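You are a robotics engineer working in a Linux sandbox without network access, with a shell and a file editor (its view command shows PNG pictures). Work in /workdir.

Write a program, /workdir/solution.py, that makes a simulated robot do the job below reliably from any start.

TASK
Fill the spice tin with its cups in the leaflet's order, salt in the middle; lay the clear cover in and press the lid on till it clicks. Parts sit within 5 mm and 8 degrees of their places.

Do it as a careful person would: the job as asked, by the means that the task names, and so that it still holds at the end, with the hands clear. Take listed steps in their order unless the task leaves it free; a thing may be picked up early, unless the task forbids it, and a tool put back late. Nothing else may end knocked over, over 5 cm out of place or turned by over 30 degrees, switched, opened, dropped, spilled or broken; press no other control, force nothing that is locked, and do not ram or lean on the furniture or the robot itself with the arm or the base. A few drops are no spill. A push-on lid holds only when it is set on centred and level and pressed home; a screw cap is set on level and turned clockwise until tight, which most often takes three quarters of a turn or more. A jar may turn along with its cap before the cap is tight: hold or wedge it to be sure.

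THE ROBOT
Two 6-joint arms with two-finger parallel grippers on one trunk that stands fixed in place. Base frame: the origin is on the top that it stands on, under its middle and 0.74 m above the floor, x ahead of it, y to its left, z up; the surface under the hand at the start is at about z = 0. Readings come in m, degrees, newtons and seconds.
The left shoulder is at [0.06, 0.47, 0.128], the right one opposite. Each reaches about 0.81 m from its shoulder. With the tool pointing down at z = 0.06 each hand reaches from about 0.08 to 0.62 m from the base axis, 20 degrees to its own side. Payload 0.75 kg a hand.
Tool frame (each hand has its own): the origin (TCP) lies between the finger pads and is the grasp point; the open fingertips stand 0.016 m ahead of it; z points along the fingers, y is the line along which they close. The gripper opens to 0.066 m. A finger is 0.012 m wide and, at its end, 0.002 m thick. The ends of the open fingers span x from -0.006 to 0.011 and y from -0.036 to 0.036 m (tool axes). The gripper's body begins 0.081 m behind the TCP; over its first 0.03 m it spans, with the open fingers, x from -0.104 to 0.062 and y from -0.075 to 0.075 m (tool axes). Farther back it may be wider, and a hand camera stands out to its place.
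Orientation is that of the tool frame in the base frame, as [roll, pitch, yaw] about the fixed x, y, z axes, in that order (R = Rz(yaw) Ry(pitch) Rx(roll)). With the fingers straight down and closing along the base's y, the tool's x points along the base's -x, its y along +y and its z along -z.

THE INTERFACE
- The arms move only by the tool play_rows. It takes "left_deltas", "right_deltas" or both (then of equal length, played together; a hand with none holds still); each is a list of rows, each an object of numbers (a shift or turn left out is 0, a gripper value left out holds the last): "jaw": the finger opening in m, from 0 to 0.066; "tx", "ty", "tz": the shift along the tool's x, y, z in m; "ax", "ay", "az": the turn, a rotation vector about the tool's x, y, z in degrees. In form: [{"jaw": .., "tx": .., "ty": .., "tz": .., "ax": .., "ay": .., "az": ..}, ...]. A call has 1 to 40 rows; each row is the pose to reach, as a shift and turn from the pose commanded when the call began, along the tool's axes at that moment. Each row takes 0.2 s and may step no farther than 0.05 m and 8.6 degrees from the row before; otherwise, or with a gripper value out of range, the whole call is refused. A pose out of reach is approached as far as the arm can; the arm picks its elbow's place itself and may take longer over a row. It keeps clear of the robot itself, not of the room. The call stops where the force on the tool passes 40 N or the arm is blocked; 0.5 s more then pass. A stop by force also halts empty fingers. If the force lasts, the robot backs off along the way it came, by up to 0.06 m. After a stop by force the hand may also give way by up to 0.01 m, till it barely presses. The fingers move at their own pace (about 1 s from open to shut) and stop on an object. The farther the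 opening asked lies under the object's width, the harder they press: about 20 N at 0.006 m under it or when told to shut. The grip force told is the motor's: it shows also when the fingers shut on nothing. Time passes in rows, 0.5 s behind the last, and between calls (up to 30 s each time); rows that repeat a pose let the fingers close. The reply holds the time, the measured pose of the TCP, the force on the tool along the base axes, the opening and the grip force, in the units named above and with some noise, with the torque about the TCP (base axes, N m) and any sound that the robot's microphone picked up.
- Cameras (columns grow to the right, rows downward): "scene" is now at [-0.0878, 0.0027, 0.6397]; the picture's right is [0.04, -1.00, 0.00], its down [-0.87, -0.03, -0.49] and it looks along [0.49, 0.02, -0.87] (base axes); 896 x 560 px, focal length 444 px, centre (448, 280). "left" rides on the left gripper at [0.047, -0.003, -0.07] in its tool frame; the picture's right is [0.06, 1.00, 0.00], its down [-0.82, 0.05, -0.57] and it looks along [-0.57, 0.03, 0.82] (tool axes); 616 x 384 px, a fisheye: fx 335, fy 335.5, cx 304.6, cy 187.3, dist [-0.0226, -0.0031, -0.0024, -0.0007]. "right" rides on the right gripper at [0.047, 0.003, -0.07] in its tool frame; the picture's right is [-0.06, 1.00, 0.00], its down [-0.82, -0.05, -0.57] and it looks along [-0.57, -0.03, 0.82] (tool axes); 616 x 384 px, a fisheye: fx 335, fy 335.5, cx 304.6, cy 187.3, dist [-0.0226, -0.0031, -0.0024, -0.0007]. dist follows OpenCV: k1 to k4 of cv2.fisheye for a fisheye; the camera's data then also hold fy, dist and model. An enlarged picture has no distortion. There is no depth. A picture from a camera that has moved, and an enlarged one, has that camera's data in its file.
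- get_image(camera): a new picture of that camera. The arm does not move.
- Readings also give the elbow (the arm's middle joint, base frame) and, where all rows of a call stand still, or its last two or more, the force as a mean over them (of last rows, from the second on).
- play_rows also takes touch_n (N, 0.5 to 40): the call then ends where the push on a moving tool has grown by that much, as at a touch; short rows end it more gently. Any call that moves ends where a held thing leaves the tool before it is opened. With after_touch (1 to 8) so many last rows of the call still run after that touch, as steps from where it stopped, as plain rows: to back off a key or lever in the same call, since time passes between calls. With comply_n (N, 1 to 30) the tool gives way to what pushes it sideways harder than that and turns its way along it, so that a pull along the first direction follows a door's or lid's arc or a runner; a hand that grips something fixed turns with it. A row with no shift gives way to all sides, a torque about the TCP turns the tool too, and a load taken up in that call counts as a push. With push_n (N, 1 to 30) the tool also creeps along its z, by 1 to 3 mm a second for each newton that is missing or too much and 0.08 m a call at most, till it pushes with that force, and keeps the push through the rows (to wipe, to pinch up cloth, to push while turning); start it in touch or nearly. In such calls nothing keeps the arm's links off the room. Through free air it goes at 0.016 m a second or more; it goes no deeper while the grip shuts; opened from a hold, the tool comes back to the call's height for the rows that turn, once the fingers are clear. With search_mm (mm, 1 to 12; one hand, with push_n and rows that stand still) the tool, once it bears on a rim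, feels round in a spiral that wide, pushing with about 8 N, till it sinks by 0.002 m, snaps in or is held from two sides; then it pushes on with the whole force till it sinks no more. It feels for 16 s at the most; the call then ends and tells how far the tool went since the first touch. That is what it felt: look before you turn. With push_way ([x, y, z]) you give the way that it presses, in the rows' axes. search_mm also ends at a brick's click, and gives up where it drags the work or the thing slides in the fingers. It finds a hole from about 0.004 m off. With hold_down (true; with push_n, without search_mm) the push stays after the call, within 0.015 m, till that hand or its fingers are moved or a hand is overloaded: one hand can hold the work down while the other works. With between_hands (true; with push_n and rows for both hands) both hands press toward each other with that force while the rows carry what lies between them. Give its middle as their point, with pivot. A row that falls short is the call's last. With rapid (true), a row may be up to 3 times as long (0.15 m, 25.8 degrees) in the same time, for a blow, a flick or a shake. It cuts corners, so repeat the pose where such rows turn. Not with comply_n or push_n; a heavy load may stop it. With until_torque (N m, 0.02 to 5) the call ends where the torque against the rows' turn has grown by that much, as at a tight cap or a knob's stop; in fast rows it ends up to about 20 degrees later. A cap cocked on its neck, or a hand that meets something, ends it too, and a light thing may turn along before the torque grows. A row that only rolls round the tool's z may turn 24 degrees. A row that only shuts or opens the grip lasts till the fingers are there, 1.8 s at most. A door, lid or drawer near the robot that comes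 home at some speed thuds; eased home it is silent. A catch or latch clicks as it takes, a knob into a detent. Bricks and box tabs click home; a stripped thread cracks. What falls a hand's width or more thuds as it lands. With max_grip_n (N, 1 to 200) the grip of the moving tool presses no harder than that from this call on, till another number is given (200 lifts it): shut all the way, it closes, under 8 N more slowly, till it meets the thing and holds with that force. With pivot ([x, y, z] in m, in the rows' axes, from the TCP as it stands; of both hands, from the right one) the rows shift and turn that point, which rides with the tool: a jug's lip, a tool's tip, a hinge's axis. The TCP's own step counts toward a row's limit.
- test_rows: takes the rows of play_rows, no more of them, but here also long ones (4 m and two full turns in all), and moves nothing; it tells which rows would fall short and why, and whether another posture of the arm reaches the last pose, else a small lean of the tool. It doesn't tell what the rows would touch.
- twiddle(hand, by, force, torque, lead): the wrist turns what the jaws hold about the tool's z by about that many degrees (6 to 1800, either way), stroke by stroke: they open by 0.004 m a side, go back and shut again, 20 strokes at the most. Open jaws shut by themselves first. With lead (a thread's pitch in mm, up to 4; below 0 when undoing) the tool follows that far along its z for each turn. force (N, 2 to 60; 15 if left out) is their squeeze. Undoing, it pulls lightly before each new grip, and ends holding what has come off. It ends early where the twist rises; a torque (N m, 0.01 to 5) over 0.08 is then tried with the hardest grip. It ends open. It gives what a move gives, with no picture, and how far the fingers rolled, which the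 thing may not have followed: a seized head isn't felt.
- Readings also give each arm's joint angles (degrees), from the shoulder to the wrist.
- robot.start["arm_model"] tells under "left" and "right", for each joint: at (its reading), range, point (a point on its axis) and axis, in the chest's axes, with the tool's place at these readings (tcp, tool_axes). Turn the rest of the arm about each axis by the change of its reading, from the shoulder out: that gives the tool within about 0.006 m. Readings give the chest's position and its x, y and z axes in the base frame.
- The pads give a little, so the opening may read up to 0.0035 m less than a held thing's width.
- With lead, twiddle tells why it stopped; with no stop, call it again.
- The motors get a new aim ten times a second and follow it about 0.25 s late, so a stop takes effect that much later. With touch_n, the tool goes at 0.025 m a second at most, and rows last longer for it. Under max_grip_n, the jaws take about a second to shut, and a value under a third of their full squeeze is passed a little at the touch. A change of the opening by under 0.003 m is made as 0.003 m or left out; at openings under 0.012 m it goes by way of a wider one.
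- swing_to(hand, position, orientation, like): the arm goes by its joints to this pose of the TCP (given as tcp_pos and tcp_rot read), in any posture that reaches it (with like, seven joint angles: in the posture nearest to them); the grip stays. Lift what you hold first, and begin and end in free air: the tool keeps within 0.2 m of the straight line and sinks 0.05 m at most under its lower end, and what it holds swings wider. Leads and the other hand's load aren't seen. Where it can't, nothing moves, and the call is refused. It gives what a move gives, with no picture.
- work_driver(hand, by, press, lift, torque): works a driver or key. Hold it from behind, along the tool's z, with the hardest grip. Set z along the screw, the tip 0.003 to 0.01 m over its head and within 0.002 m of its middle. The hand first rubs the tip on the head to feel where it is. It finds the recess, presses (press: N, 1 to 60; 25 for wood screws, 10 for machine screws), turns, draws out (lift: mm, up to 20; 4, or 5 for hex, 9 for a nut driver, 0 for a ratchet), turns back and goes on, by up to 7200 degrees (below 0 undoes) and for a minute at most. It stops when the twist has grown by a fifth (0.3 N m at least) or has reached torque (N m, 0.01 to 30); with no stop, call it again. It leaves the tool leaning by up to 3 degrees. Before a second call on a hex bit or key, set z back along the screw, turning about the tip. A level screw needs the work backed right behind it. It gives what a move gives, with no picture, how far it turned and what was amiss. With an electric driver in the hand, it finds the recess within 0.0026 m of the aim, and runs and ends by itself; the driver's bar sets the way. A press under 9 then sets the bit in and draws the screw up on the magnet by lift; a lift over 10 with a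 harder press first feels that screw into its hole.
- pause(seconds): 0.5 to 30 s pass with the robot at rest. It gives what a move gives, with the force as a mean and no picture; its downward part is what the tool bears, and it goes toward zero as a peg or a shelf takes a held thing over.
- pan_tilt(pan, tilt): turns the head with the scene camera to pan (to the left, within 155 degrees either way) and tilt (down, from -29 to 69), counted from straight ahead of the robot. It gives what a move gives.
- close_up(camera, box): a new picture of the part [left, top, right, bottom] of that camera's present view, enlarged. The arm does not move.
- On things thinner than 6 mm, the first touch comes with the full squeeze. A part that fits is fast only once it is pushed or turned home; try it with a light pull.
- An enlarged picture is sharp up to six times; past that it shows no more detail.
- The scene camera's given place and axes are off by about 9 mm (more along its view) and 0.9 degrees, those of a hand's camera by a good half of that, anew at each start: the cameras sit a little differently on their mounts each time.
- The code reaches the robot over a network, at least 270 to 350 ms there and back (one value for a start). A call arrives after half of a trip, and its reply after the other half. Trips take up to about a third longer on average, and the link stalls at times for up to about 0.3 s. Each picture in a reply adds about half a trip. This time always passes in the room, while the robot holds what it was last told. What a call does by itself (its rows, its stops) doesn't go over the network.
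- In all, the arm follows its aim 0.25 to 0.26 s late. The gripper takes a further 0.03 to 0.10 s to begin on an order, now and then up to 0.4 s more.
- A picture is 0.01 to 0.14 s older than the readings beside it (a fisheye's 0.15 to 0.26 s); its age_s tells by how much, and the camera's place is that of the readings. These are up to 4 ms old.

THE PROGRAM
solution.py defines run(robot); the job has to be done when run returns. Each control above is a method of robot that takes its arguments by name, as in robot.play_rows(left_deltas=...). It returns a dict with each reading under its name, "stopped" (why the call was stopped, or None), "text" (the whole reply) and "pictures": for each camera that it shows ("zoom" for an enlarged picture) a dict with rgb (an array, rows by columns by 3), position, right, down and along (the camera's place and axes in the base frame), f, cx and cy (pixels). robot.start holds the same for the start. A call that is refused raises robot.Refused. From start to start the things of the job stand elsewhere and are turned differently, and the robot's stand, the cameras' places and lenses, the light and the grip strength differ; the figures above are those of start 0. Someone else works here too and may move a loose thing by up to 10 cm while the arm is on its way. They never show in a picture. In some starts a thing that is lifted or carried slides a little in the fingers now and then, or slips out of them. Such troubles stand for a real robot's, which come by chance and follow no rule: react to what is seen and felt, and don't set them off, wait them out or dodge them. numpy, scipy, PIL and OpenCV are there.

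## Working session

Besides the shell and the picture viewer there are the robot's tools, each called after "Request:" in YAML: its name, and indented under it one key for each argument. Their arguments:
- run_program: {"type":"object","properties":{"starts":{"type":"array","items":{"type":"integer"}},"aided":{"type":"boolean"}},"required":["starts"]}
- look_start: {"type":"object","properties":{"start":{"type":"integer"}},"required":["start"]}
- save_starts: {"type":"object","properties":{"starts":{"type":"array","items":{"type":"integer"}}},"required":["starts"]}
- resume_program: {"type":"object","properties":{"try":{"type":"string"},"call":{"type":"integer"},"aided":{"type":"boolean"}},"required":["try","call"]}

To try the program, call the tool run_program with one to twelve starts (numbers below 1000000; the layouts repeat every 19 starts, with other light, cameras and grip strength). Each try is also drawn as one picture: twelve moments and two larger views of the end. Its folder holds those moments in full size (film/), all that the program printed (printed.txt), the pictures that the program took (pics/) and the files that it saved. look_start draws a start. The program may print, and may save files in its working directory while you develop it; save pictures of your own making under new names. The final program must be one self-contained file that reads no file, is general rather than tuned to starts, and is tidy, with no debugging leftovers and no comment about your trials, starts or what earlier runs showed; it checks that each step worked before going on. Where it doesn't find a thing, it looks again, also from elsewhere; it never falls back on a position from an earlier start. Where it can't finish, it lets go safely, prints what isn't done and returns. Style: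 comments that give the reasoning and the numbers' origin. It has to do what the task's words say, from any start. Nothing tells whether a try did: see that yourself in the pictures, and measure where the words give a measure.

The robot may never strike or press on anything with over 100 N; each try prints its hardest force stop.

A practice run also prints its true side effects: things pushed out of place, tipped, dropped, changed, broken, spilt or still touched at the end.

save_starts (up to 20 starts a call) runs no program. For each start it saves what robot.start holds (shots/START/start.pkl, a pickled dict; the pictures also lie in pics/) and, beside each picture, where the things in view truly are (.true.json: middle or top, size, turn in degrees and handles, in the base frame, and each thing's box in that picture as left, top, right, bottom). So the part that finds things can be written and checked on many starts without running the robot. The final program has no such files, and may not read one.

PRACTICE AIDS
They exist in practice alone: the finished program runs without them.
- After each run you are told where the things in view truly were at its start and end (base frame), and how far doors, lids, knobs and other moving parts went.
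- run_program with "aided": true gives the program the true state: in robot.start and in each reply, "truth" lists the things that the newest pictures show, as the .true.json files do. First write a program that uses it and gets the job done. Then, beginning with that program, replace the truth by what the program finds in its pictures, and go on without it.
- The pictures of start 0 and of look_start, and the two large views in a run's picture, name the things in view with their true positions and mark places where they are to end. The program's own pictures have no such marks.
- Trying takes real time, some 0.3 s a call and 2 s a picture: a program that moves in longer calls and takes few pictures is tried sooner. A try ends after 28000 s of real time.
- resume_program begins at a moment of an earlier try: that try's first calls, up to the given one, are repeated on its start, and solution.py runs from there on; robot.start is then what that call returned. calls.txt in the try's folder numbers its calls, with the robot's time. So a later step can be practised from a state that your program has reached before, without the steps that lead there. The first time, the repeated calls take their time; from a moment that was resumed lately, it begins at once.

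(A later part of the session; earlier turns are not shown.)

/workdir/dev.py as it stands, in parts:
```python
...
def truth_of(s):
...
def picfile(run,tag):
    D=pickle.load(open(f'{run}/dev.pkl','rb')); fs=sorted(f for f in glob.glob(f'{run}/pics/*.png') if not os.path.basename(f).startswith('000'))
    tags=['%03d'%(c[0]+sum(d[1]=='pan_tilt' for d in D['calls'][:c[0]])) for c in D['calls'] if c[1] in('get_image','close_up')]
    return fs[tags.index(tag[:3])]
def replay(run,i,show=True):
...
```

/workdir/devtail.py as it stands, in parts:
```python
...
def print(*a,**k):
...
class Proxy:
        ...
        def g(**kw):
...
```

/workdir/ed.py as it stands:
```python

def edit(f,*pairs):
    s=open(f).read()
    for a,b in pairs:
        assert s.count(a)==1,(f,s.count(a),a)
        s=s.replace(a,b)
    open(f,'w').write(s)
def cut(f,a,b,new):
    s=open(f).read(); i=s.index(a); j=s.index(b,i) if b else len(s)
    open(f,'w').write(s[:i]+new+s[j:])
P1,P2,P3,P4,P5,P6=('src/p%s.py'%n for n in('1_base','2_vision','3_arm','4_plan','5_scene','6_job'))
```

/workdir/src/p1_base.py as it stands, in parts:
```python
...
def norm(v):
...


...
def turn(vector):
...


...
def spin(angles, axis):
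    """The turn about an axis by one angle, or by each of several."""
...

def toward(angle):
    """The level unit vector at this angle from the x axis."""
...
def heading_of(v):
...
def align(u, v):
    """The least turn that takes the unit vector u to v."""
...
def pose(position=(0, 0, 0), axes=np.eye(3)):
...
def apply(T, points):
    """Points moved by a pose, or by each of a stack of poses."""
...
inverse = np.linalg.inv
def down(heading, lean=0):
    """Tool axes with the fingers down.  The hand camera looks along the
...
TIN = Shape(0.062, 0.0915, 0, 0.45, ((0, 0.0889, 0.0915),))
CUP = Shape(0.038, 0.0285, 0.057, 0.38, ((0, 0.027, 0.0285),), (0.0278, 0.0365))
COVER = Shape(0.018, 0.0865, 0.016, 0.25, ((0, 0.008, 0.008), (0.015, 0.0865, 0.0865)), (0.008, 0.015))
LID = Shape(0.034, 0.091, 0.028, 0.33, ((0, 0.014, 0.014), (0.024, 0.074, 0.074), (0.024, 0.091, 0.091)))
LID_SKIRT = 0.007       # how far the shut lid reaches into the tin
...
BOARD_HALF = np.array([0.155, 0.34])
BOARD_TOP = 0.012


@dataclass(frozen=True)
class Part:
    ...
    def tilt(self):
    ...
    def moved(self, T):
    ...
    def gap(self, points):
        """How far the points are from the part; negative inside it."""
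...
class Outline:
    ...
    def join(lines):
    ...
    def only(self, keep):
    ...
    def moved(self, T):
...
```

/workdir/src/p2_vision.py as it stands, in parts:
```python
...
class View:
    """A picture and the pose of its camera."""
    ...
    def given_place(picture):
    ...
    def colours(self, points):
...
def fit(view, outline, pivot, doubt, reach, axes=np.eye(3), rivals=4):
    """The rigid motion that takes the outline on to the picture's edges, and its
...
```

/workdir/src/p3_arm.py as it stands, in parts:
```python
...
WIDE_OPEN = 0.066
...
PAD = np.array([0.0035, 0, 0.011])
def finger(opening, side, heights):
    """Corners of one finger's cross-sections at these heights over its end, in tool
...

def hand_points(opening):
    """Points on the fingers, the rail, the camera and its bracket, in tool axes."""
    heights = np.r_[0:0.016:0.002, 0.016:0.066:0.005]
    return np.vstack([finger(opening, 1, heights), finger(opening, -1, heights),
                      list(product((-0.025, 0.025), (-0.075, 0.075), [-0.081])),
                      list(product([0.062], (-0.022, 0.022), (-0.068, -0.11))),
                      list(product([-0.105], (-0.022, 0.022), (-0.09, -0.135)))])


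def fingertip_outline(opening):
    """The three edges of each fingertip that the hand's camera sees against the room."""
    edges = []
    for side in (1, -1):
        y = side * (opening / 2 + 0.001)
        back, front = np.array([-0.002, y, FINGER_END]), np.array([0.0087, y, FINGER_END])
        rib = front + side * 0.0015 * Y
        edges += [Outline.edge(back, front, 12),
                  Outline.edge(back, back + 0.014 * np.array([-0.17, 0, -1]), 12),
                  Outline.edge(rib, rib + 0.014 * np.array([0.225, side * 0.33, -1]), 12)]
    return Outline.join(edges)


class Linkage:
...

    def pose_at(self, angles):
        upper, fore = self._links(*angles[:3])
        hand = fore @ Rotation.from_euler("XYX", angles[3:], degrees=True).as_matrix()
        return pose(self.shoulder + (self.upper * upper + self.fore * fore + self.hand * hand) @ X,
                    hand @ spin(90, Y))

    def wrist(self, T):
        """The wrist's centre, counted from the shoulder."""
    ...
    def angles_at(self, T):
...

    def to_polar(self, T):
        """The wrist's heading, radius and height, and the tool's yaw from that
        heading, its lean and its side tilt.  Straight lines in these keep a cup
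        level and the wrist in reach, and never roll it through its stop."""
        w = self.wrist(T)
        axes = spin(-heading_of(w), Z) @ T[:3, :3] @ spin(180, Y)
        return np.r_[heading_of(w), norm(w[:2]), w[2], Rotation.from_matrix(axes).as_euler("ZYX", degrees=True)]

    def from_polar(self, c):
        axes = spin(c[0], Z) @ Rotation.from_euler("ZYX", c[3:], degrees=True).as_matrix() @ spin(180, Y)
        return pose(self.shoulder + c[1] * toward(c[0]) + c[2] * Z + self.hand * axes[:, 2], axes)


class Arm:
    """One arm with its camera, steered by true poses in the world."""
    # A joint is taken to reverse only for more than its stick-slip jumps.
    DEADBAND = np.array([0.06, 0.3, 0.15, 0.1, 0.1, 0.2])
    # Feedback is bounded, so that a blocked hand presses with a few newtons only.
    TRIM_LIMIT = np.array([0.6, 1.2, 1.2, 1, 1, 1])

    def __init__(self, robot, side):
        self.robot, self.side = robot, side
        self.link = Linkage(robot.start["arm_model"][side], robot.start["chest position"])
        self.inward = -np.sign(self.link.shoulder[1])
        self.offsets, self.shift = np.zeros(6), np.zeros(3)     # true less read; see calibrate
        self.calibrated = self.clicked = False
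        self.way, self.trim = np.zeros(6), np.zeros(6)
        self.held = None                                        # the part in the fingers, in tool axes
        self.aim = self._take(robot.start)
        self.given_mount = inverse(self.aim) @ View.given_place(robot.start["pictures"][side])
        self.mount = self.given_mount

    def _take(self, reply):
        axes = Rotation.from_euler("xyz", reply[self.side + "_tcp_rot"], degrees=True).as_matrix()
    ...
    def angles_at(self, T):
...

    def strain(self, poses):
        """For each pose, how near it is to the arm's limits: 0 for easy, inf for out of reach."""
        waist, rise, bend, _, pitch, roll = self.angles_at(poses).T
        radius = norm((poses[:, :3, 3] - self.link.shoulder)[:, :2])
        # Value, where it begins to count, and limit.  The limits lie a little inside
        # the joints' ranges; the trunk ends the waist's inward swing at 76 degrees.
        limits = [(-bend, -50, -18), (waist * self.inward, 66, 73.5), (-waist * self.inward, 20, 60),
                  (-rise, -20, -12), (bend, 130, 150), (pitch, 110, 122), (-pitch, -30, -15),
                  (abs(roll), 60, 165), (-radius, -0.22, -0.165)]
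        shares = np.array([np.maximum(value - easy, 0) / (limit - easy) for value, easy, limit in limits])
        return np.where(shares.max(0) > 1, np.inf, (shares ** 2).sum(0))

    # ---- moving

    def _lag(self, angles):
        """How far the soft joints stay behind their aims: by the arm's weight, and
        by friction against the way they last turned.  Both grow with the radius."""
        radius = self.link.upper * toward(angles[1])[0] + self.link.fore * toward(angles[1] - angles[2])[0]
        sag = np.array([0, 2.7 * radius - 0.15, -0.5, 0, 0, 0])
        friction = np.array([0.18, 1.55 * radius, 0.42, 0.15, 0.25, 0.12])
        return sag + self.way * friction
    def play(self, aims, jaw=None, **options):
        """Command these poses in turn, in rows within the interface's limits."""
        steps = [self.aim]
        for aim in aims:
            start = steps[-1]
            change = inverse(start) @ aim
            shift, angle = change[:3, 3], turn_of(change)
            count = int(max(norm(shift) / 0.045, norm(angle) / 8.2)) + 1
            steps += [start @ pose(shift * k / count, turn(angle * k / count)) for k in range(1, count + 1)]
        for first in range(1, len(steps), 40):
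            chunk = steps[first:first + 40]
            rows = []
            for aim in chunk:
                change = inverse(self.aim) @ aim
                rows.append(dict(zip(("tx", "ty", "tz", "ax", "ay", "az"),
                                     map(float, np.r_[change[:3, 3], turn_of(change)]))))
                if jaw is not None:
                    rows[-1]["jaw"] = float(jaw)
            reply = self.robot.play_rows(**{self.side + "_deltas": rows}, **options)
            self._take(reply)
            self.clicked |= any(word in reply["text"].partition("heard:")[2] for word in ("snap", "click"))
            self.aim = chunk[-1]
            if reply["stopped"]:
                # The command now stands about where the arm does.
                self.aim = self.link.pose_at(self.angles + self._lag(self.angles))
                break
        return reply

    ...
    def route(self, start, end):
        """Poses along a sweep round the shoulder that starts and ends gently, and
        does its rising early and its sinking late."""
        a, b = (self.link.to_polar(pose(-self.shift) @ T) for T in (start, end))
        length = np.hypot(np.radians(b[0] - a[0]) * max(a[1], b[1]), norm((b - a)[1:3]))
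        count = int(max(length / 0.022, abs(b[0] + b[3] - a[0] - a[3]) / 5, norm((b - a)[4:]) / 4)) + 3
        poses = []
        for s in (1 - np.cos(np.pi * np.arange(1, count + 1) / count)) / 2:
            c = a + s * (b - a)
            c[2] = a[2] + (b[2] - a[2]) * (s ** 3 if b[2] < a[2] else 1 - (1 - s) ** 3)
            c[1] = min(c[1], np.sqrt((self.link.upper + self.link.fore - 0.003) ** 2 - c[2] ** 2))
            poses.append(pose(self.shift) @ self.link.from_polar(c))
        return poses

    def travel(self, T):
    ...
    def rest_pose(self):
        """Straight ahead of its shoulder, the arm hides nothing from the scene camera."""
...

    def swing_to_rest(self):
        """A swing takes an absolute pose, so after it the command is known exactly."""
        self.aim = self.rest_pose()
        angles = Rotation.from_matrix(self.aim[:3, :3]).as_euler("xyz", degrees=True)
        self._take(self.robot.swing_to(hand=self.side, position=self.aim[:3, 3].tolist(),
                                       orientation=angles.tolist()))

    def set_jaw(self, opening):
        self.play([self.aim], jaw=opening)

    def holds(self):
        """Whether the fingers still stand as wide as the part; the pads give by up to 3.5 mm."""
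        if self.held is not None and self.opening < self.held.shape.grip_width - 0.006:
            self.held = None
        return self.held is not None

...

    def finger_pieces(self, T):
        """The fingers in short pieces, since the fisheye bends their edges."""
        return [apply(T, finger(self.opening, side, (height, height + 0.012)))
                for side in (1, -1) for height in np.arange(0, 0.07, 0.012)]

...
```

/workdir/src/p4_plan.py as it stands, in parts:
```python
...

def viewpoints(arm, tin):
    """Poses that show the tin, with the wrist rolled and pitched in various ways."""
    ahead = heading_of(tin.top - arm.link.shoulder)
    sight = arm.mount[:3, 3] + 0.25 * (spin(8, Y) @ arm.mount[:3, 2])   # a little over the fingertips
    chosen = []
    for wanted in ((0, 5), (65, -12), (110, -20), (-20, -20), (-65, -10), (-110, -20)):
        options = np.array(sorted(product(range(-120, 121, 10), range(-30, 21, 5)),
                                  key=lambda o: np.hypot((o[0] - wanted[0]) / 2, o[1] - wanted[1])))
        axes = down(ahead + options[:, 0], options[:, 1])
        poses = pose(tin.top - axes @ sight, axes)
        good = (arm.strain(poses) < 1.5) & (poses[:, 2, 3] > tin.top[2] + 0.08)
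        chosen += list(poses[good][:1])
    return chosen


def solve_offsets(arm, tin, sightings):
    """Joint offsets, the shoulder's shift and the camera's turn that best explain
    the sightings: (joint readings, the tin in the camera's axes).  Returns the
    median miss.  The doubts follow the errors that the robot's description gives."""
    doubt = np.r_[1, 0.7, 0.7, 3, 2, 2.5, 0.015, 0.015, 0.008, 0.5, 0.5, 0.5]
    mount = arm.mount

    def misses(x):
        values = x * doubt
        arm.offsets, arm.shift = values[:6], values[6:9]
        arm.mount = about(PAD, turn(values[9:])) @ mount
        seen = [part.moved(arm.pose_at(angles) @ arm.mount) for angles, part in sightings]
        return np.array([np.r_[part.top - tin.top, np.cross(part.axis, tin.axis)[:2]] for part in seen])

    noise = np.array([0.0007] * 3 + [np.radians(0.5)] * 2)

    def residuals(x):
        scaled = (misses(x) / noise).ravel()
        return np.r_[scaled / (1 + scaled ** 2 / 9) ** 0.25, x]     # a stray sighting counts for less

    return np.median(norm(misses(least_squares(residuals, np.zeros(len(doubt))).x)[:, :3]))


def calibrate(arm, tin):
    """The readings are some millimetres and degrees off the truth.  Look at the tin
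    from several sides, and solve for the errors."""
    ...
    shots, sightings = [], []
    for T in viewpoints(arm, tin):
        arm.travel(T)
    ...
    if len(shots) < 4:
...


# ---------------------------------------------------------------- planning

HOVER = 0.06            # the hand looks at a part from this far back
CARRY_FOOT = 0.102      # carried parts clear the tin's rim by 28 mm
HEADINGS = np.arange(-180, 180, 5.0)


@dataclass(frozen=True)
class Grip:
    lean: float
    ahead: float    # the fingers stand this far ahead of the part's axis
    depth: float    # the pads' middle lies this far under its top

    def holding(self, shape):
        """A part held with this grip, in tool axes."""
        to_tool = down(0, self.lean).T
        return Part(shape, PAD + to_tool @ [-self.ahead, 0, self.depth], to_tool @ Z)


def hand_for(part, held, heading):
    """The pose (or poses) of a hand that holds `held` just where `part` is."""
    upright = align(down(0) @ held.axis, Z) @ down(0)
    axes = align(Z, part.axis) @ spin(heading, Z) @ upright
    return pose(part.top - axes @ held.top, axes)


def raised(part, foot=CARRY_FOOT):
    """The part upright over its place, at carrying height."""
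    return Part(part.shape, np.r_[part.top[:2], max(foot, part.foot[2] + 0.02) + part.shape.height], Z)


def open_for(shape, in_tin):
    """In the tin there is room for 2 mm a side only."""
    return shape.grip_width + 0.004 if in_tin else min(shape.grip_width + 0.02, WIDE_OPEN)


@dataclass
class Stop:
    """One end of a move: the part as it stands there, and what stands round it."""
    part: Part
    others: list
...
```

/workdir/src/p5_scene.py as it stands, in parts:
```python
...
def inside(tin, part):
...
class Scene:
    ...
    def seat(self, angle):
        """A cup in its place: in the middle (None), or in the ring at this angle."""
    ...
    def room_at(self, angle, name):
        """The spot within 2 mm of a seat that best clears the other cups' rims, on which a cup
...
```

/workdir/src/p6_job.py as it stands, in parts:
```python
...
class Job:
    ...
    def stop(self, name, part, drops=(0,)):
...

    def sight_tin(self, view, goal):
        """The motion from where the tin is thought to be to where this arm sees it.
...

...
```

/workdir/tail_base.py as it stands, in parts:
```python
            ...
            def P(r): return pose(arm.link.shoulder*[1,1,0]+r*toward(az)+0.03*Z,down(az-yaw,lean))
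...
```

```bash
cd /workdir && python - <<'E'
from ed import *
cut(P3,'def hand_points(opening):','def fingertip_outline','''def finger_points(opening):
    heights = np.r_[0:0.016:0.002, 0.016:0.066:0.005]
    return np.vstack([finger(opening, side, heights) for side in (1, -1)])


# Points on the gripper's rail, its camera and the bracket opposite, in tool axes.
BODY = np.array([*product((-0.025, 0.025), (-0.075, 0, 0.075), (-0.081, -0.14)),
                 *product([0.062], (-0.022, 0.022), (-0.062, -0.115, -0.17)),
                 *product([-0.105], (-0.022, 0.022), (-0.09, -0.14, -0.195))])


''')
cut(P3,'    def to_polar(self, T):','class Arm:','''    def to_polar(self, T):
        """The wrist's heading and radius, the tool's height, and its yaw from that
        heading, its lean and its side tilt.  Straight lines in these keep a cup
        level and the wrist in reach, and never roll it through its stop."""
        w = self.wrist(T)
        axes = spin(-heading_of(w), Z) @ T[:3, :3] @ spin(180, Y)
        return np.r_[heading_of(w), norm(w[:2]), T[2, 3], Rotation.from_matrix(axes).as_euler("ZYX", degrees=True)]

    def from_polar(self, c):
        axes = spin(c[0], Z) @ Rotation.from_euler("ZYX", c[3:], degrees=True).as_matrix() @ spin(180, Y)
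        hand = self.hand * axes[:, 2]
        height = c[2] - hand[2] - self.shoulder[2]
        radius = min(c[1], np.sqrt((self.upper + self.fore - 0.003) ** 2 - height ** 2))
        return pose(self.shoulder + radius * toward(c[0]) + height * Z + hand, axes)


''')
edit(P3,('''        self.held = None                                        # the part in the fingers, in tool axes
        self.aim = self._take(robot.start)
        self.given_mount = inverse(self.aim) @ View.given_place(robot.start["pictures"][side])
        self.mount = self.given_mount
''','''        self.held = None                                        # the part in the fingers, in tool axes
        self.shunned = []                                       # poses at which something went wrong
        self.given_mount = inverse(self._take(robot.start)) @ View.given_place(robot.start["pictures"][side])
        self.mount = self.given_mount
        self.aim = self._likely_aim()
'''),
('''    def pose_at(self, angles):
        return pose(self.shift) @''','''    def _likely_aim(self):
        return self.link.pose_at(self.angles + self._lag(self.angles))

    def pose_at(self, angles):
        return pose(self.shift) @'''),
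('''            if reply["stopped"]:
                # The command now stands about where the arm does.
                self.aim = self.link.pose_at(self.angles + self._lag(self.angles))
                break
''','''            if reply["stopped"]:
                self.aim = self._likely_aim()
                break
'''),
('''            c[1] = min(c[1], np.sqrt((self.link.upper + self.link.fore - 0.003) ** 2 - c[2] ** 2))
''',''),
)
cut(P3,'    def strain(self, poses):','    # ---- moving','''    def strain(self, poses):
        """For each pose, how near it is to the arm's limits: 0 for easy, inf for out of reach."""
        waist, rise, bend, _, pitch, roll = self.angles_at(poses).T
        hand = apply(poses, np.vstack([BODY, PAD])) - self.shift - self.link.shoulder
        from_base = np.where(hand[..., 2] < 0.07, norm(hand[..., :2]), 1).min(1)
        # Value, where it begins to count, and limit.  The limits lie a little inside the joints'
        # ranges; the waist swings inward by 76 degrees, and the arm's own base is 0.11 m in radius.
        limits = [(-bend, -50, -18), (waist * self.inward, 66, 74.5), (-waist * self.inward, 20, 60),
                  (-rise, -20, -12), (bend, 130, 155), (pitch, 110, 122), (-pitch, -30, -15),
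                  (abs(roll), 60, 165), (-from_base, -0.16, -0.115)]
        shares = np.array([np.maximum(value - easy, 0) / (limit - easy) for value, easy, limit in limits])
        costs = np.where(shares.max(0) > 1, np.inf, (shares ** 2).sum(0))
        for T in self.shunned:
            alike = (poses[:, :3, :3] * T[:3, :3]).sum((1, 2)) > 1 + 2 * np.cos(np.radians(25))
            costs += 2 * (alike & (norm(poses[:, :3, 3] - T[:3, 3]) < 0.1))
        return costs

''')
cut(P3,'    def swing_to_rest(self):','    def set_jaw','''    def swing_to_rest(self):
        """A swing takes an absolute pose, so after it the command is known exactly."""
        rest = self.rest_pose()
        try:
            self._take(self.robot.swing_to(
                hand=self.side, position=rest[:3, 3].tolist(), like=[0, -20, 0, 115, 0, 85, 0],
                orientation=Rotation.from_matrix(rest[:3, :3]).as_euler("xyz", degrees=True).tolist()))
            self.aim = rest
        except self.robot.Refused:
            self.travel(rest)

''')
edit(P3,('''        if self.held is not None and self.opening < self.held.shape.grip_width - 0.006:''','''        if self.held is not None and self.opening < width_of(self.held) - 0.006:'''),
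('''def fingertip_outline(opening):''','''def width_of(held):
    """How wide a part is between the fingers, given in tool axes."""
    return held.shape.height if abs(held.axis[1]) > 0.7 else held.shape.grip_width


def fingertip_outline(opening):'''))
cut(P3,'def viewpoints(arm, tin):','def solve_offsets','')
edit(P3,('''    for T in viewpoints(arm, tin):''','''    for T in arm.viewpoints(tin.top, 0.25):'''),
('''    def finger_pieces(self, T):''','''    def viewpoints(self, point, distance):
        """Poses that show a point from this far, with the wrist rolled and pitched in various ways."""
        ahead = heading_of(point - self.link.shoulder)
        sight = self.mount[:3, 3] + distance * (spin(8, Y) @ self.mount[:3, 2])     # a little over the fingertips
        chosen = []
        for wanted in ((0, 5), (65, -12), (110, -20), (-20, -20), (-65, -10), (-110, -20)):
            options = np.array(sorted(product(range(-120, 121, 10), range(-30, 21, 5)),
                                      key=lambda o: np.hypot((o[0] - wanted[0]) / 2, o[1] - wanted[1])))
            axes = down(ahead + options[:, 0], options[:, 1])
            poses = pose(point - axes @ sight, axes)
            good = (self.strain(poses) < 1.5) & (poses[:, 2, 3] > BOARD_TOP + TIN.height + 0.06)
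            chosen += list(poses[good][:1])
        return chosen

    def finger_pieces(self, T):'''))

open(P4,'w').write('''# ---------------------------------------------------------------- planning

HOVER = 0.06            # the hand looks at a part from this far back
CARRY_FOOT = 0.102      # carried parts clear the tin's rim by 28 mm
HEADINGS = np.arange(-180, 180, 5.0)
FALLEN = 40             # a cup that leans by more lies on its side, or on its head


def hold(shape, lean, ahead, depth):
    """A part in tool axes, gripped across its axis.  The fingers lean against the axis,
    and the middle of their pads lies ahead of it and under the part's top by so much."""
    to_tool = down(0, lean).T
    return Part(shape, PAD + to_tool @ [-ahead, 0, depth], to_tool @ Z)


def holds_for(part):
    """The holds to choose from, each with what it costs.  A lean adds reach, keeps the fingers
    off the tin's wall, and lets a fallen cup be stood up.  An offset or shallow grip keeps them
    off the next cups.  Where a lying cup leaves no room at its sides, it is taken by its ends."""
    holds = []
    for lean in [*range(-20, 36, 5), *range(-35, -136, -10), *range(45, 136, 10)]:
        if part.shape is not CUP:
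            variants = {(0, 0.0055): 0}
        elif -20 <= lean <= 35:
            variants = {(0, 0.015): 0, (0, 0.01): 0.4, (0, 0.0065): 1, (0.003, 0.0055): 1.5, (-0.003, 0.0055): 1.5}
        else:
            variants = {(0.003 * np.sign(lean), depth): 1 for depth in (0.01, 0.019)}
        holds += [(hold(part.shape, lean, ahead, depth), cost + 0.5 * (lean < 0))    # the camera sees less then
                  for (ahead, depth), cost in variants.items()
                  if ahead * lean >= 0 and abs(abs(lean) - part.tilt) < 70]
    if part.shape is CUP and part.tilt > FALLEN:
        holds += [(Part(CUP, PAD + 0.018 * Z + CUP.height / 2 * axis, axis), 2) for axis in (Y, -Y)]
    return holds


def hand_for(part, held, heading):
    """The pose (or poses) of a hand that holds `held` just where `part` is."""
    upright = align(down(0) @ held.axis, Z) @ down(0)
    axes = align(Z, part.axis) @ spin(heading, Z) @ upright
    return pose(part.top - axes @ held.top, axes)


class Stop:
    """One end of a move: the named part as it stands there, and what stands round it."""

    def __init__(self, scene, name, part, drops=(0,)):
        self.part, self.board = part, scene.board
        self.drops = drops      # how far over its place it may be let go
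        self.others = [other for key, other in scene.parts.items() if key != name]
        self.in_tin = part.shape is CUP and inside(scene.tin, part)
        # Where it is, at carrying height, on its way in or out.  It passes the tin's rim well inside it.
        level = part if part.tilt > FALLEN else replace(part, axis=Z)
        inward = 0.25 * self.in_tin * (scene.tin.middle - part.middle)
        self.above = level.moved(pose([*inward[:2], max(CARRY_FOOT - level.lowest, 0.02)]))

    def opening(self, held):
        """Between the cups in the tin there is room for 2 mm a side only."""
        return min(width_of(held) + (0.004 if self.in_tin and self.part.tilt < FALLEN else 0.02), WIDE_OPEN)

    def gaps(self, points):
        """For each set of points, how near it comes to anything else."""
        x, y, z = np.moveaxis(apply(inverse(self.board), points), -1, 0)
        floor = z - BOARD_TOP * (abs(x) < BOARD_HALF[0] + 0.005) * (abs(y) < BOARD_HALF[1] + 0.005)
        # The leaflet leans back from the board's far edge by 20 degrees.
        leaflet = np.maximum(BOARD_HALF[0] + 0.003 + 0.3 * z - x, abs(y) - LEAFLET_HALF)
        near = [other for other in self.others if norm(other.top - self.part.top) < other.shape.radius + 0.25]
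        return np.min([floor + 0.005, leaflet] + [other.gap(points) for other in near], (0, 2))

    def costs(self, arm, held, drop):
        """For each heading, how awkward it is to stand here with this hold."""
        poses = pose(drop * Z) @ hand_for(self.part, held, HEADINGS)
        hovers = poses @ pose(-HOVER * Z)
        slant = np.degrees(np.arccos(np.clip(-poses[:, 2, 2], -1, 1)))
        costs = np.maximum(arm.strain(poses), arm.strain(hand_for(self.above, held, HEADINGS)))
        costs += drop / 0.006 + (slant / 42) ** 2
        costs[np.isinf(arm.strain(hovers)) | (slant > 70)] = np.inf
        possible = np.isfinite(costs)
        if possible.any():
            gaps = np.minimum(self.gaps(apply(poses[possible], finger_points(self.opening(held)))),
                              self.gaps(np.hstack([apply(T[possible], BODY) for T in (poses, hovers)])) - 0.008)
            ample, least = (0.004, -0.001) if self.in_tin else (0.012, 0.001)
            tight = np.maximum(ample - gaps, 0) / (ample - least)
            costs[possible] += np.where(tight > 1, np.inf, 6 * tight ** 2)
        return costs

    def best(self, arm, held):
        """The least cost of standing here with this hold, and its heading and drop."""
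        costs = np.array([self.costs(arm, held, drop) for drop in self.drops])
        drop, heading = np.unravel_index(costs.argmin(), costs.shape)
        return costs.min(), HEADINGS[heading], self.drops[drop]

    def takes(self, arms, holds=None):
        """The ways to take the part from here, the easiest first."""
        takes = []
        for arm, (held, extra) in product(arms, holds or holds_for(self.part)):
            cost, heading, _ = self.best(arm, held)
            if np.isfinite(cost):
                takes.append(Take(cost + extra, self, arm, held, heading))
        return sorted(takes, key=lambda take: take.cost)

    def easiest(self, takes):
        """The take after which the part is put down here most easily, or None."""
        chosen, least = None, np.inf
        for take in takes:
            if take.cost < least and (cost := take.cost + self.best(take.arm, take.held)[0]) < least:
                chosen, least = take, cost
        return chosen


@dataclass
class Take:
    cost: float
    source: Stop
    arm: Arm
    held: Part
    heading: float


''')
edit(P1,('''BOARD_TOP = 0.012
''','''BOARD_TOP = 0.012
LEAFLET_HALF = 0.22     # it stands behind the board's middle
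'''))
E
cat > t3.py <<'E'
from dev import *
# planner over the 19 layouts with true positions
ORDER = {"salt": None, "oregano": 90, "chilli": 30, "turmeric": -30, "cumin": -90, "peppercorn": -150, "coriander": 150}
st=pickle.load(open('shots/0/start.pkl','rb'))
class R: start=st
job=Job(R); S=job.scene
def load(s):
    T=truth_of(s); P={}
    def mk(n,sh):
        c=np.array(T[n]['centre']); ax=turn(-T[n].get('tilt',0)*Y)@Z
        return Part(sh,c+ax*sh.height/2,ax)
    for n in ORDER: P[n]=mk(n+' cup',CUP)
    tin=P['tin']=mk('round spice tin',TIN); P['cover']=mk('clear cover',COVER); P['lid']=mk('spice tin lid',LID)
    b=T.get('dark wooden board') or dict(centre=[tin.top[0],0,0],yaw=-90)
    S.parts=P; S.board=pose(np.r_[b['centre'][:2],0],spin(b['yaw']+90,Z))
def lean(h): return np.degrees(np.arctan2(-h.axis[0],-h.axis[2]))
if __name__=='__main__':
  for s in range(19):
    load(s); P=S.parts; tin=S.tin
    out=[]; t0=time.time()
    for n in list(ORDER)+['cover','lid']:
        if n=='cover': g=Part(COVER, S.seat(None).top + COVER.height * Z, Z); dr=(0,)
        elif n=='lid': g=Part(LID, tin.top + (LID.height - LID_SKIRT) * Z, Z); dr=(0,)
        else: g=S.room_at(ORDER[n],n); dr=(0,.004,.008)
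        goal=Stop(S,n,g,dr)
        m=goal.easiest(Stop(S,n,P[n]).takes(job.arms)); P[n]=g
        if m: c,_,d=goal.best(m.arm,m.held)
        out.append('%s%3d %4.1f%s'%(m.arm.side[0],round(lean(m.held)),m.cost+c,' v'[int(d>0)]) if m else '    -     ')
    print('%2d'%s,'|'.join(out),'%.1fs'%(time.time()-t0))
E
python t3.py
```

```text
Traceback (most recent call last):
  File "<stdin>", line 95, in <module>
  File "/workdir/ed.py", line 9, in cut
    s=open(f).read(); i=s.index(a); j=s.index(b,i) if b else len(s)
                        ~~~~~~~^^^
ValueError: substring not found
Traceback (most recent call last):
  File "/workdir/t3.py", line 25, in <module>
    goal=Stop(S,n,g,dr)
TypeError: Stop.__init__() missing 1 required positional argument: 'in_tin'
```

```bash
cd /workdir && head -5 src/p4_plan.py && tail -5 src/p3_arm.py && python - <<'E'
from ed import *
s=open(P4).read(); i=s.index('# ---------------------------------------------------------------- planning')
open(P3,'a').write(s[:i])
cut(P3,'def viewpoints(arm, tin):','def solve_offsets','')
edit(P3,('''    for T in viewpoints(arm, tin):''','''    for T in arm.viewpoints(tin.top, 0.25):'''),
('''    def finger_pieces(self, T):''','''    def viewpoints(self, point, distance):
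        """Poses that show a point from this far, with the wrist rolled and pitched in various ways."""
        ahead = heading_of(point - self.link.shoulder)
        sight = self.mount[:3, 3] + distance * (spin(8, Y) @ self.mount[:3, 2])     # a little over the fingertips
        chosen = []
        for wanted in ((0, 5), (65, -12), (110, -20), (-20, -20), (-65, -10), (-110, -20)):
            options = np.array(sorted(product(range(-120, 121, 10), range(-30, 21, 5)),
                                      key=lambda o: np.hypot((o[0] - wanted[0]) / 2, o[1] - wanted[1])))
            axes = down(ahead + options[:, 0], options[:, 1])
            poses = pose(point - axes @ sight, axes)
            good = (self.strain(poses) < 1.5) & (poses[:, 2, 3] > BOARD_TOP + TIN.height + 0.06)
            chosen += list(poses[good][:1])
        return chosen

    def finger_pieces(self, T):'''))

open(P4,'w').write('''# ---------------------------------------------------------------- planning

HOVER = 0.06            # the hand looks at a part from this far back
CARRY_FOOT = 0.102      # carried parts clear the tin's rim by 28 mm
HEADINGS = np.arange(-180, 180, 5.0)
FALLEN = 40             # a cup that leans by more lies on its side, or on its head


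def hold(shape, lean, ahead, depth):
    """A part in tool axes, gripped across its axis.  The fingers lean against the axis,
    and the middle of their pads lies ahead of it and under the part's top by so much."""
    to_tool = down(0, lean).T
    return Part(shape, PAD + to_tool @ [-ahead, 0, depth], to_tool @ Z)


def holds_for(part):
    """The holds to choose from, each with what it costs.  A lean adds reach, keeps the fingers
    off the tin's wall, and lets a fallen cup be stood up.  An offset or shallow grip keeps them
    off the next cups.  Where a lying cup leaves no room at its sides, it is taken by its ends."""
    holds = []
    for lean in [*range(-20, 36, 5), *range(-35, -136, -10), *range(45, 136, 10)]:
        if part.shape is not CUP:
            variants = {(0, 0.0055): 0}
        elif -20 <= lean <= 35:
            variants = {(0, 0.015): 0, (0, 0.01): 0.4, (0, 0.0065): 1, (0.003, 0.0055): 1.5, (-0.003, 0.0055): 1.5}
        else:
            variants = {(0.003 * np.sign(lean), depth): 1 for depth in (0.01, 0.019)}
        holds += [(hold(part.shape, lean, ahead, depth), cost + 0.5 * (lean < 0))    # the camera sees less then
                  for (ahead, depth), cost in variants.items()
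                  if ahead * lean >= 0 and abs(abs(lean) - part.tilt) < 70]
    if part.shape is CUP and part.tilt > FALLEN:
        holds += [(Part(CUP, PAD + 0.018 * Z + CUP.height / 2 * axis, axis), 2) for axis in (Y, -Y)]
    return holds


def hand_for(part, held, heading):
    """The pose (or poses) of a hand that holds `held` just where `part` is."""
    upright = align(down(0) @ held.axis, Z) @ down(0)
    axes = align(Z, part.axis) @ spin(heading, Z) @ upright
    return pose(part.top - axes @ held.top, axes)


class Stop:
    """One end of a move: the named part as it stands there, and what stands round it."""

    def __init__(self, scene, name, part, drops=(0,)):
        self.part, self.board = part, scene.board
        self.drops = drops      # how far over its place it may be let go
        self.others = [other for key, other in scene.parts.items() if key != name]
        self.in_tin = part.shape is CUP and inside(scene.tin, part)
        # Where it is, at carrying height, on its way in or out.  It passes the tin's rim well inside it.
        level = part if part.tilt > FALLEN else replace(part, axis=Z)
        inward = 0.25 * self.in_tin * (scene.tin.middle - part.middle)
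        self.above = level.moved(pose([*inward[:2], max(CARRY_FOOT - level.lowest, 0.02)]))

    def opening(self, held):
        """Between the cups in the tin there is room for 2 mm a side only."""
        return min(width_of(held) + (0.004 if self.in_tin and self.part.tilt < FALLEN else 0.02), WIDE_OPEN)

    def gaps(self, points):
        """For each set of points, how near it comes to anything else."""
        x, y, z = np.moveaxis(apply(inverse(self.board), points), -1, 0)
        floor = z - BOARD_TOP * (abs(x) < BOARD_HALF[0] + 0.005) * (abs(y) < BOARD_HALF[1] + 0.005)
        # The leaflet leans back from the board's far edge by 20 degrees.
        leaflet = np.maximum(BOARD_HALF[0] + 0.003 + 0.3 * z - x, abs(y) - LEAFLET_HALF)
        near = [other for other in self.others if norm(other.top - self.part.top) < other.shape.radius + 0.25]
        return np.min([floor + 0.005, leaflet] + [other.gap(points) for other in near], (0, 2))

    def costs(self, arm, held, drop):
        """For each heading, how awkward it is to stand here with this hold."""
        poses = pose(drop * Z) @ hand_for(self.part, held, HEADINGS)
        hovers = poses @ pose(-HOVER * Z)
        slant = np.degrees(np.arccos(np.clip(-poses[:, 2, 2], -1, 1)))
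        costs = np.maximum(arm.strain(poses), arm.strain(hand_for(self.above, held, HEADINGS)))
        costs += drop / 0.006 + (slant / 42) ** 2
        costs[np.isinf(arm.strain(hovers)) | (slant > 70)] = np.inf
        possible = np.isfinite(costs)
        if possible.any():
            gaps = np.minimum(self.gaps(apply(poses[possible], finger_points(self.opening(held)))),
                              self.gaps(np.hstack([apply(T[possible], BODY) for T in (poses, hovers)])) - 0.008)
            ample, least = (0.004, -0.001) if self.in_tin else (0.012, 0.001)
            tight = np.maximum(ample - gaps, 0) / (ample - least)
            costs[possible] += np.where(tight > 1, np.inf, 6 * tight ** 2)
        return costs

    def best(self, arm, held):
        """The least cost of standing here with this hold, and its heading and drop."""
        costs = np.array([self.costs(arm, held, drop) for drop in self.drops])
        drop, heading = np.unravel_index(costs.argmin(), costs.shape)
        return costs.min(), HEADINGS[heading], self.drops[drop]

    def takes(self, arms, holds=None):
        """The ways to take the part from here, the easiest first."""
        takes = []
        for arm, (held, extra) in product(arms, holds or holds_for(self.part)):
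            cost, heading, _ = self.best(arm, held)
            if np.isfinite(cost):
                takes.append(Take(cost + extra, self, arm, held, heading))
        return sorted(takes, key=lambda take: take.cost)

    def easiest(self, takes):
        """The take after which the part is put down here most easily, or None."""
        chosen, least = None, np.inf
        for take in takes:
            if take.cost < least and (cost := take.cost + self.best(take.arm, take.held)[0]) < least:
                chosen, least = take, cost
        return chosen


@dataclass
class Take:
    cost: float
    source: Stop
    arm: Arm
    held: Part
    heading: float


''')
edit(P1,('''BOARD_TOP = 0.012
''','''BOARD_TOP = 0.012
LEAFLET_HALF = 0.22     # it stands behind the board's middle
'''))
E
python t3.py
```

```text
# ---------------------------------------------------------------- calibration

def find_mount(arm, pictures):
    """Where the camera sits on the hand, from the fingertips.  They are black and
    keep their place, so the brightest of several pictures shows them cleanly."""

    def look(self, masked=True):
        return self.view(self.snap(), self.angles, masked)


 0 r 10  0.2 |r 20  0.4 |r 20  2.8 |l 20  2.5v|r  5  3.1v|l 20  3.0v|l 10  4.3v|l  0  1.2 |r  5  0.1  7.3s
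 1 r 25  2.2 |r 35  2.4 |r 10  2.4v|l  0  3.0v|l 30  2.6v|l 30  3.1v|l 15  4.6v|l  0  1.4 |r 10  0.2  8.1s
 2 r 15  0.3 |r 25  0.8 |l 20  2.1v|l 30  3.0v|l 35  3.0 |l 10  2.3v|l  0  3.5v|l  0  1.0 |r 15  0.3  7.8s
 3 r-15  1.0 |r 10  0.1 |r 20  2.0v|l 25  2.4 |r-20  2.6 |r 25  3.1 |r 30  6.0v|l 10  1.9 |r  0  0.0  7.2s
 4 r-20  1.2 |r 10  0.1 |r 20  2.0v|l 20  2.1v|r -5  2.5v|l 10  2.5v|l  0  3.7v|l  0  1.0 |r  0  0.0  8.3s
 5 r-15  1.1 |r 15  0.3 |r 20  2.0v|l 25  2.4 |r-20  2.6 |r 30  3.2v|r 30  6.0v|l 10  1.9 |r  0  0.0  7.4s
 6 r  5  0.0 |r 15  0.8 |r 25  2.6 |l 20  2.1v|r 10  3.2v|l 10  2.9v|l  0  3.9v|l  0  1.2 |r  5  0.1  8.1s
 7 r  0  0.0 |r 10  0.2 |r 20  2.0v|l 30  2.3v|r-20  2.6 |r 35  3.3 |r 30  6.0v|l 10  1.9 |r  0  0.0  7.0s
 8 r  0  0.0 |r 10  0.1 |r 20  1.9v|l 30  2.4v|r-20  2.5 |r 30  3.2v|r 30  5.7v|l 10  2.0 |r  0  0.0  7.9s
 9 r  0  0.4 |r 10  0.2 |r 20  2.0v|l 25  2.4 |r-20  2.6 |r 30  3.2v|r 30  6.0v|l 10  1.9 |r  0  0.0  7.5s
10 r  0  0.0 |r 10  0.1 |r 20  1.9v|l 25  2.2 |r -5  2.7v|l 15  4.2v|r 30  5.8v|l  5  1.5 |r  0  0.0  6.9s
11 r 10  0.2 |r 35  1.3 |l 25  2.6 |l  0  2.5v|r 30 12.3 |l 10  2.3v|l-20 12.0v|l  0  1.0 |r 10  0.2  6.7s
12 r  0  0.2 |r 10  0.3 |r 20  2.0v|l 25  2.4 |r-20  2.6 |r-20  2.6 |r 30  6.0v|l 10  1.9 |r  0  0.0  8.0s
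13 r  0  0.6 |r 25  0.6 |r 20  2.1v|l 35  3.7 |r -5  2.6v|l 10  2.3v|l  0  3.7v|l  0  1.0 |r  0  0.0  8.3s
14 r  0  0.0 |r 10  0.1 |r 20  2.0v|l 25  2.4 |r-20  2.6 |r 35  3.4 |r 30  6.0v|l 10  1.9 |r  0  0.0  7.7s
15 r-15  1.0 |r 10  0.1 |r 20  1.9v|l 30  2.4v|r-20  2.5 |r 25  3.0 |r 25  5.3v|l 15  2.0 |r  0  0.0  7.6s
16 r 20  0.6 |r 30  0.9 |r 20  2.1v|l 20  2.1v|r -5  2.6v|l-15  2.6v|l  0  3.7v|l  0  1.0 |r  0  0.0  8.7s
17 r  0  0.1 |r 15  0.4 |r 20  2.0v|l 30  2.4v|r-20  2.6 |r 35  3.8 |r 30  6.0v|l 10  1.9 |r  0  0.0  8.4s
18 r 10  0.6 |r 10  0.9 |r 20  2.0v|l 30  2.4v|r-20  2.6 |l 25  8.0v|r 30  6.0v|l 10  1.9 |r  0  0.0  7.1s
```

```bash
cd /workdir && python - <<'E'
from dev import *
for s in range(19):
    T=truth_of(s); g=lambda n,k: T[n][k] if n in T else None
    print(s,g('dark wooden board','yaw'),g('dark wooden board','centre'),g('round spice tin','yaw'),g('round spice tin','centre'),g('spice tin leaflet','yaw'),g('spice tin leaflet','centre'))
E
python - <<'E'
from dev import *
# sight_tin with pre-filter on recorded fits
for run in sorted(glob.glob('runs/020*')):
    D=pickle.load(open(run+'/dev.pkl','rb')); out=[]
    for i,F in enumerate(D['fits']):
        if 'sight_tin' not in F['who'] or F['q']>0.42: continue
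        v,O,F,img=replay(run,i); O=O.only(~np.isnan(v.colours(O.points)[:,0]))
        m,q=fit(v,O,F['pivot'],F['doubt'],F['reach'],F['axes'])
        out.append('%s n%d %.2f>%.2f d%.1f'%(F['tag'][:3],len(O.points),F['q'],q,norm(apply(m,F['pivot'])-apply(F['motion'],F['pivot']))*1e3))
    print(run[-7:],' | '.join(out[:7]))
E
```

```text
0 -90.0 [0.365, -0.005, 0.006] -90.0 [0.32, -0.005, 0.043] -90.0 [0.625, -0.005, 0.133]
1 -90.0 [0.265, -0.005, 0.006] -90.0 [0.22, -0.005, 0.043] -90.0 [0.525, -0.005, 0.133]
2 -90.0 [0.365, 0.045, 0.006] -90.0 [0.32, 0.045, 0.043] None None
3 -90.0 [0.365, -0.055, 0.006] -90.0 [0.32, -0.055, 0.043] -90.0 [0.629, -0.069, 0.133]
4 -90.0 [0.315, -0.005, 0.006] -90.0 [0.27, -0.005, 0.043] -90.0 [0.575, -0.005, 0.133]
5 -90.0 [0.365, -0.055, 0.006] -90.0 [0.32, -0.055, 0.043] -90.0 [0.625, -0.055, 0.133]
6 -90.0 [0.365, -0.005, 0.006] -90.0 [0.32, -0.005, 0.043] -90.0 [0.63, 0.01, 0.133]
7 -90.0 [0.365, -0.055, 0.006] -90.0 [0.32, -0.055, 0.043] -90.0 [0.625, -0.055, 0.133]
8 -90.0 [0.361, -0.059, 0.006] -90.0 [0.316, -0.058, 0.043] -90.0 [0.625, -0.055, 0.133]
9 -90.0 [0.365, -0.055, 0.006] -90.0 [0.32, -0.055, 0.043] -90.0 [0.625, -0.055, 0.133]
10 -90.0 [0.365, -0.055, 0.006] 81.0 [0.315, -0.027, 0.043] -90.0 [0.625, -0.055, 0.133]
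11 None None -90.0 [0.267, 0.043, 0.043] None None
12 -90.0 [0.365, -0.055, 0.006] -90.0 [0.32, -0.055, 0.043] -90.0 [0.625, -0.055, 0.133]
13 -90.0 [0.315, -0.005, 0.006] -90.0 [0.27, -0.005, 0.043] -90.0 [0.575, -0.005, 0.133]
14 -90.0 [0.365, -0.055, 0.006] -90.0 [0.32, -0.055, 0.043] -90.0 [0.629, -0.083, 0.133]
15 -91.0 [0.36, -0.06, 0.006] -91.0 [0.315, -0.06, 0.043] -91.0 [0.631, -0.068, 0.133]
16 -90.0 [0.315, -0.005, 0.006] -90.0 [0.27, -0.005, 0.043] None None
17 -90.0 [0.365, -0.055, 0.006] -90.0 [0.32, -0.055, 0.043] -90.0 [0.632, -0.022, 0.133]
18 -90.0 [0.365, -0.055, 0.006] -90.0 [0.32, -0.055, 0.043] -90.0 [0.628, -0.072, 0.133]
start10 
start11 090 n41 0.39>0.68 d0.0 | 178 n78 0.36>0.67 d0.0 | 182 n90 0.41>0.67 d0.0
start13 085 n39 0.36>0.69 d0.0 | 091 n43 0.40>0.69 d0.0 | 207 n94 0.39>0.72 d0.0
start15 143 n61 0.33>0.70 d0.0 | 206 n71 0.40>0.70 d0.0 | 270 n72 0.31>0.76 d0.0 | 318 n79 0.33>0.75 d0.0 | 365 n78 0.35>0.78 d0.0
start16 
start18 178 n266 0.42>0.42 d0.1
_start4 086 n59 0.42>0.55 d0.0 | 112 n76 0.38>0.53 d0.0 | 116 n89 0.40>0.47 d0.0 | 204 n94 0.35>0.65 d0.0 | 207 n87 0.32>0.65 d0.0 | 251 n97 0.37>0.65 d0.0 | 255 n92 0.34>0.64 d0.0
_start5 
_start6 091 n36 0.35>0.65 d0.0 | 116 n48 0.30>0.59 d0.0 | 165 n63 0.37>0.55 d0.0 | 195 n78 0.32>0.49 d0.0 | 241 n81 0.33>0.50 d0.0 | 286 n79 0.33>0.50 d0.0 | 331 n76 0.32>0.50 d0.0
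_start7 142 n69 0.32>0.61 d0.1 | 187 n63 0.26>0.55 d0.1 | 232 n63 0.28>0.57 d0.0 | 277 n66 0.29>0.57 d0.0 | 323 n60 0.26>0.61 d0.0 | 368 n64 0.27>0.57 d0.1 | 413 n60 0.27>0.55 d0.0
_start8 253 n48 0.29>0.70 d1.2 | 302 n66 0.38>0.65 d0.1 | 306 n77 0.40>0.64 d0.0 | 316 n69 0.29>0.48 d0.0 | 368 n79 0.37>0.59 d0.1 | 461 n77 0.37>0.58 d0.0
_start9 085 n53 0.41>0.61 d0.0 | 116 n69 0.41>0.57 d0.1 | 144 n76 0.39>0.62 d0.0 | 209 n50 0.20>0.66 d0.0 | 289 n72 0.21>0.56 d0.0 | 335 n150 0.39>0.50 d0.0
```

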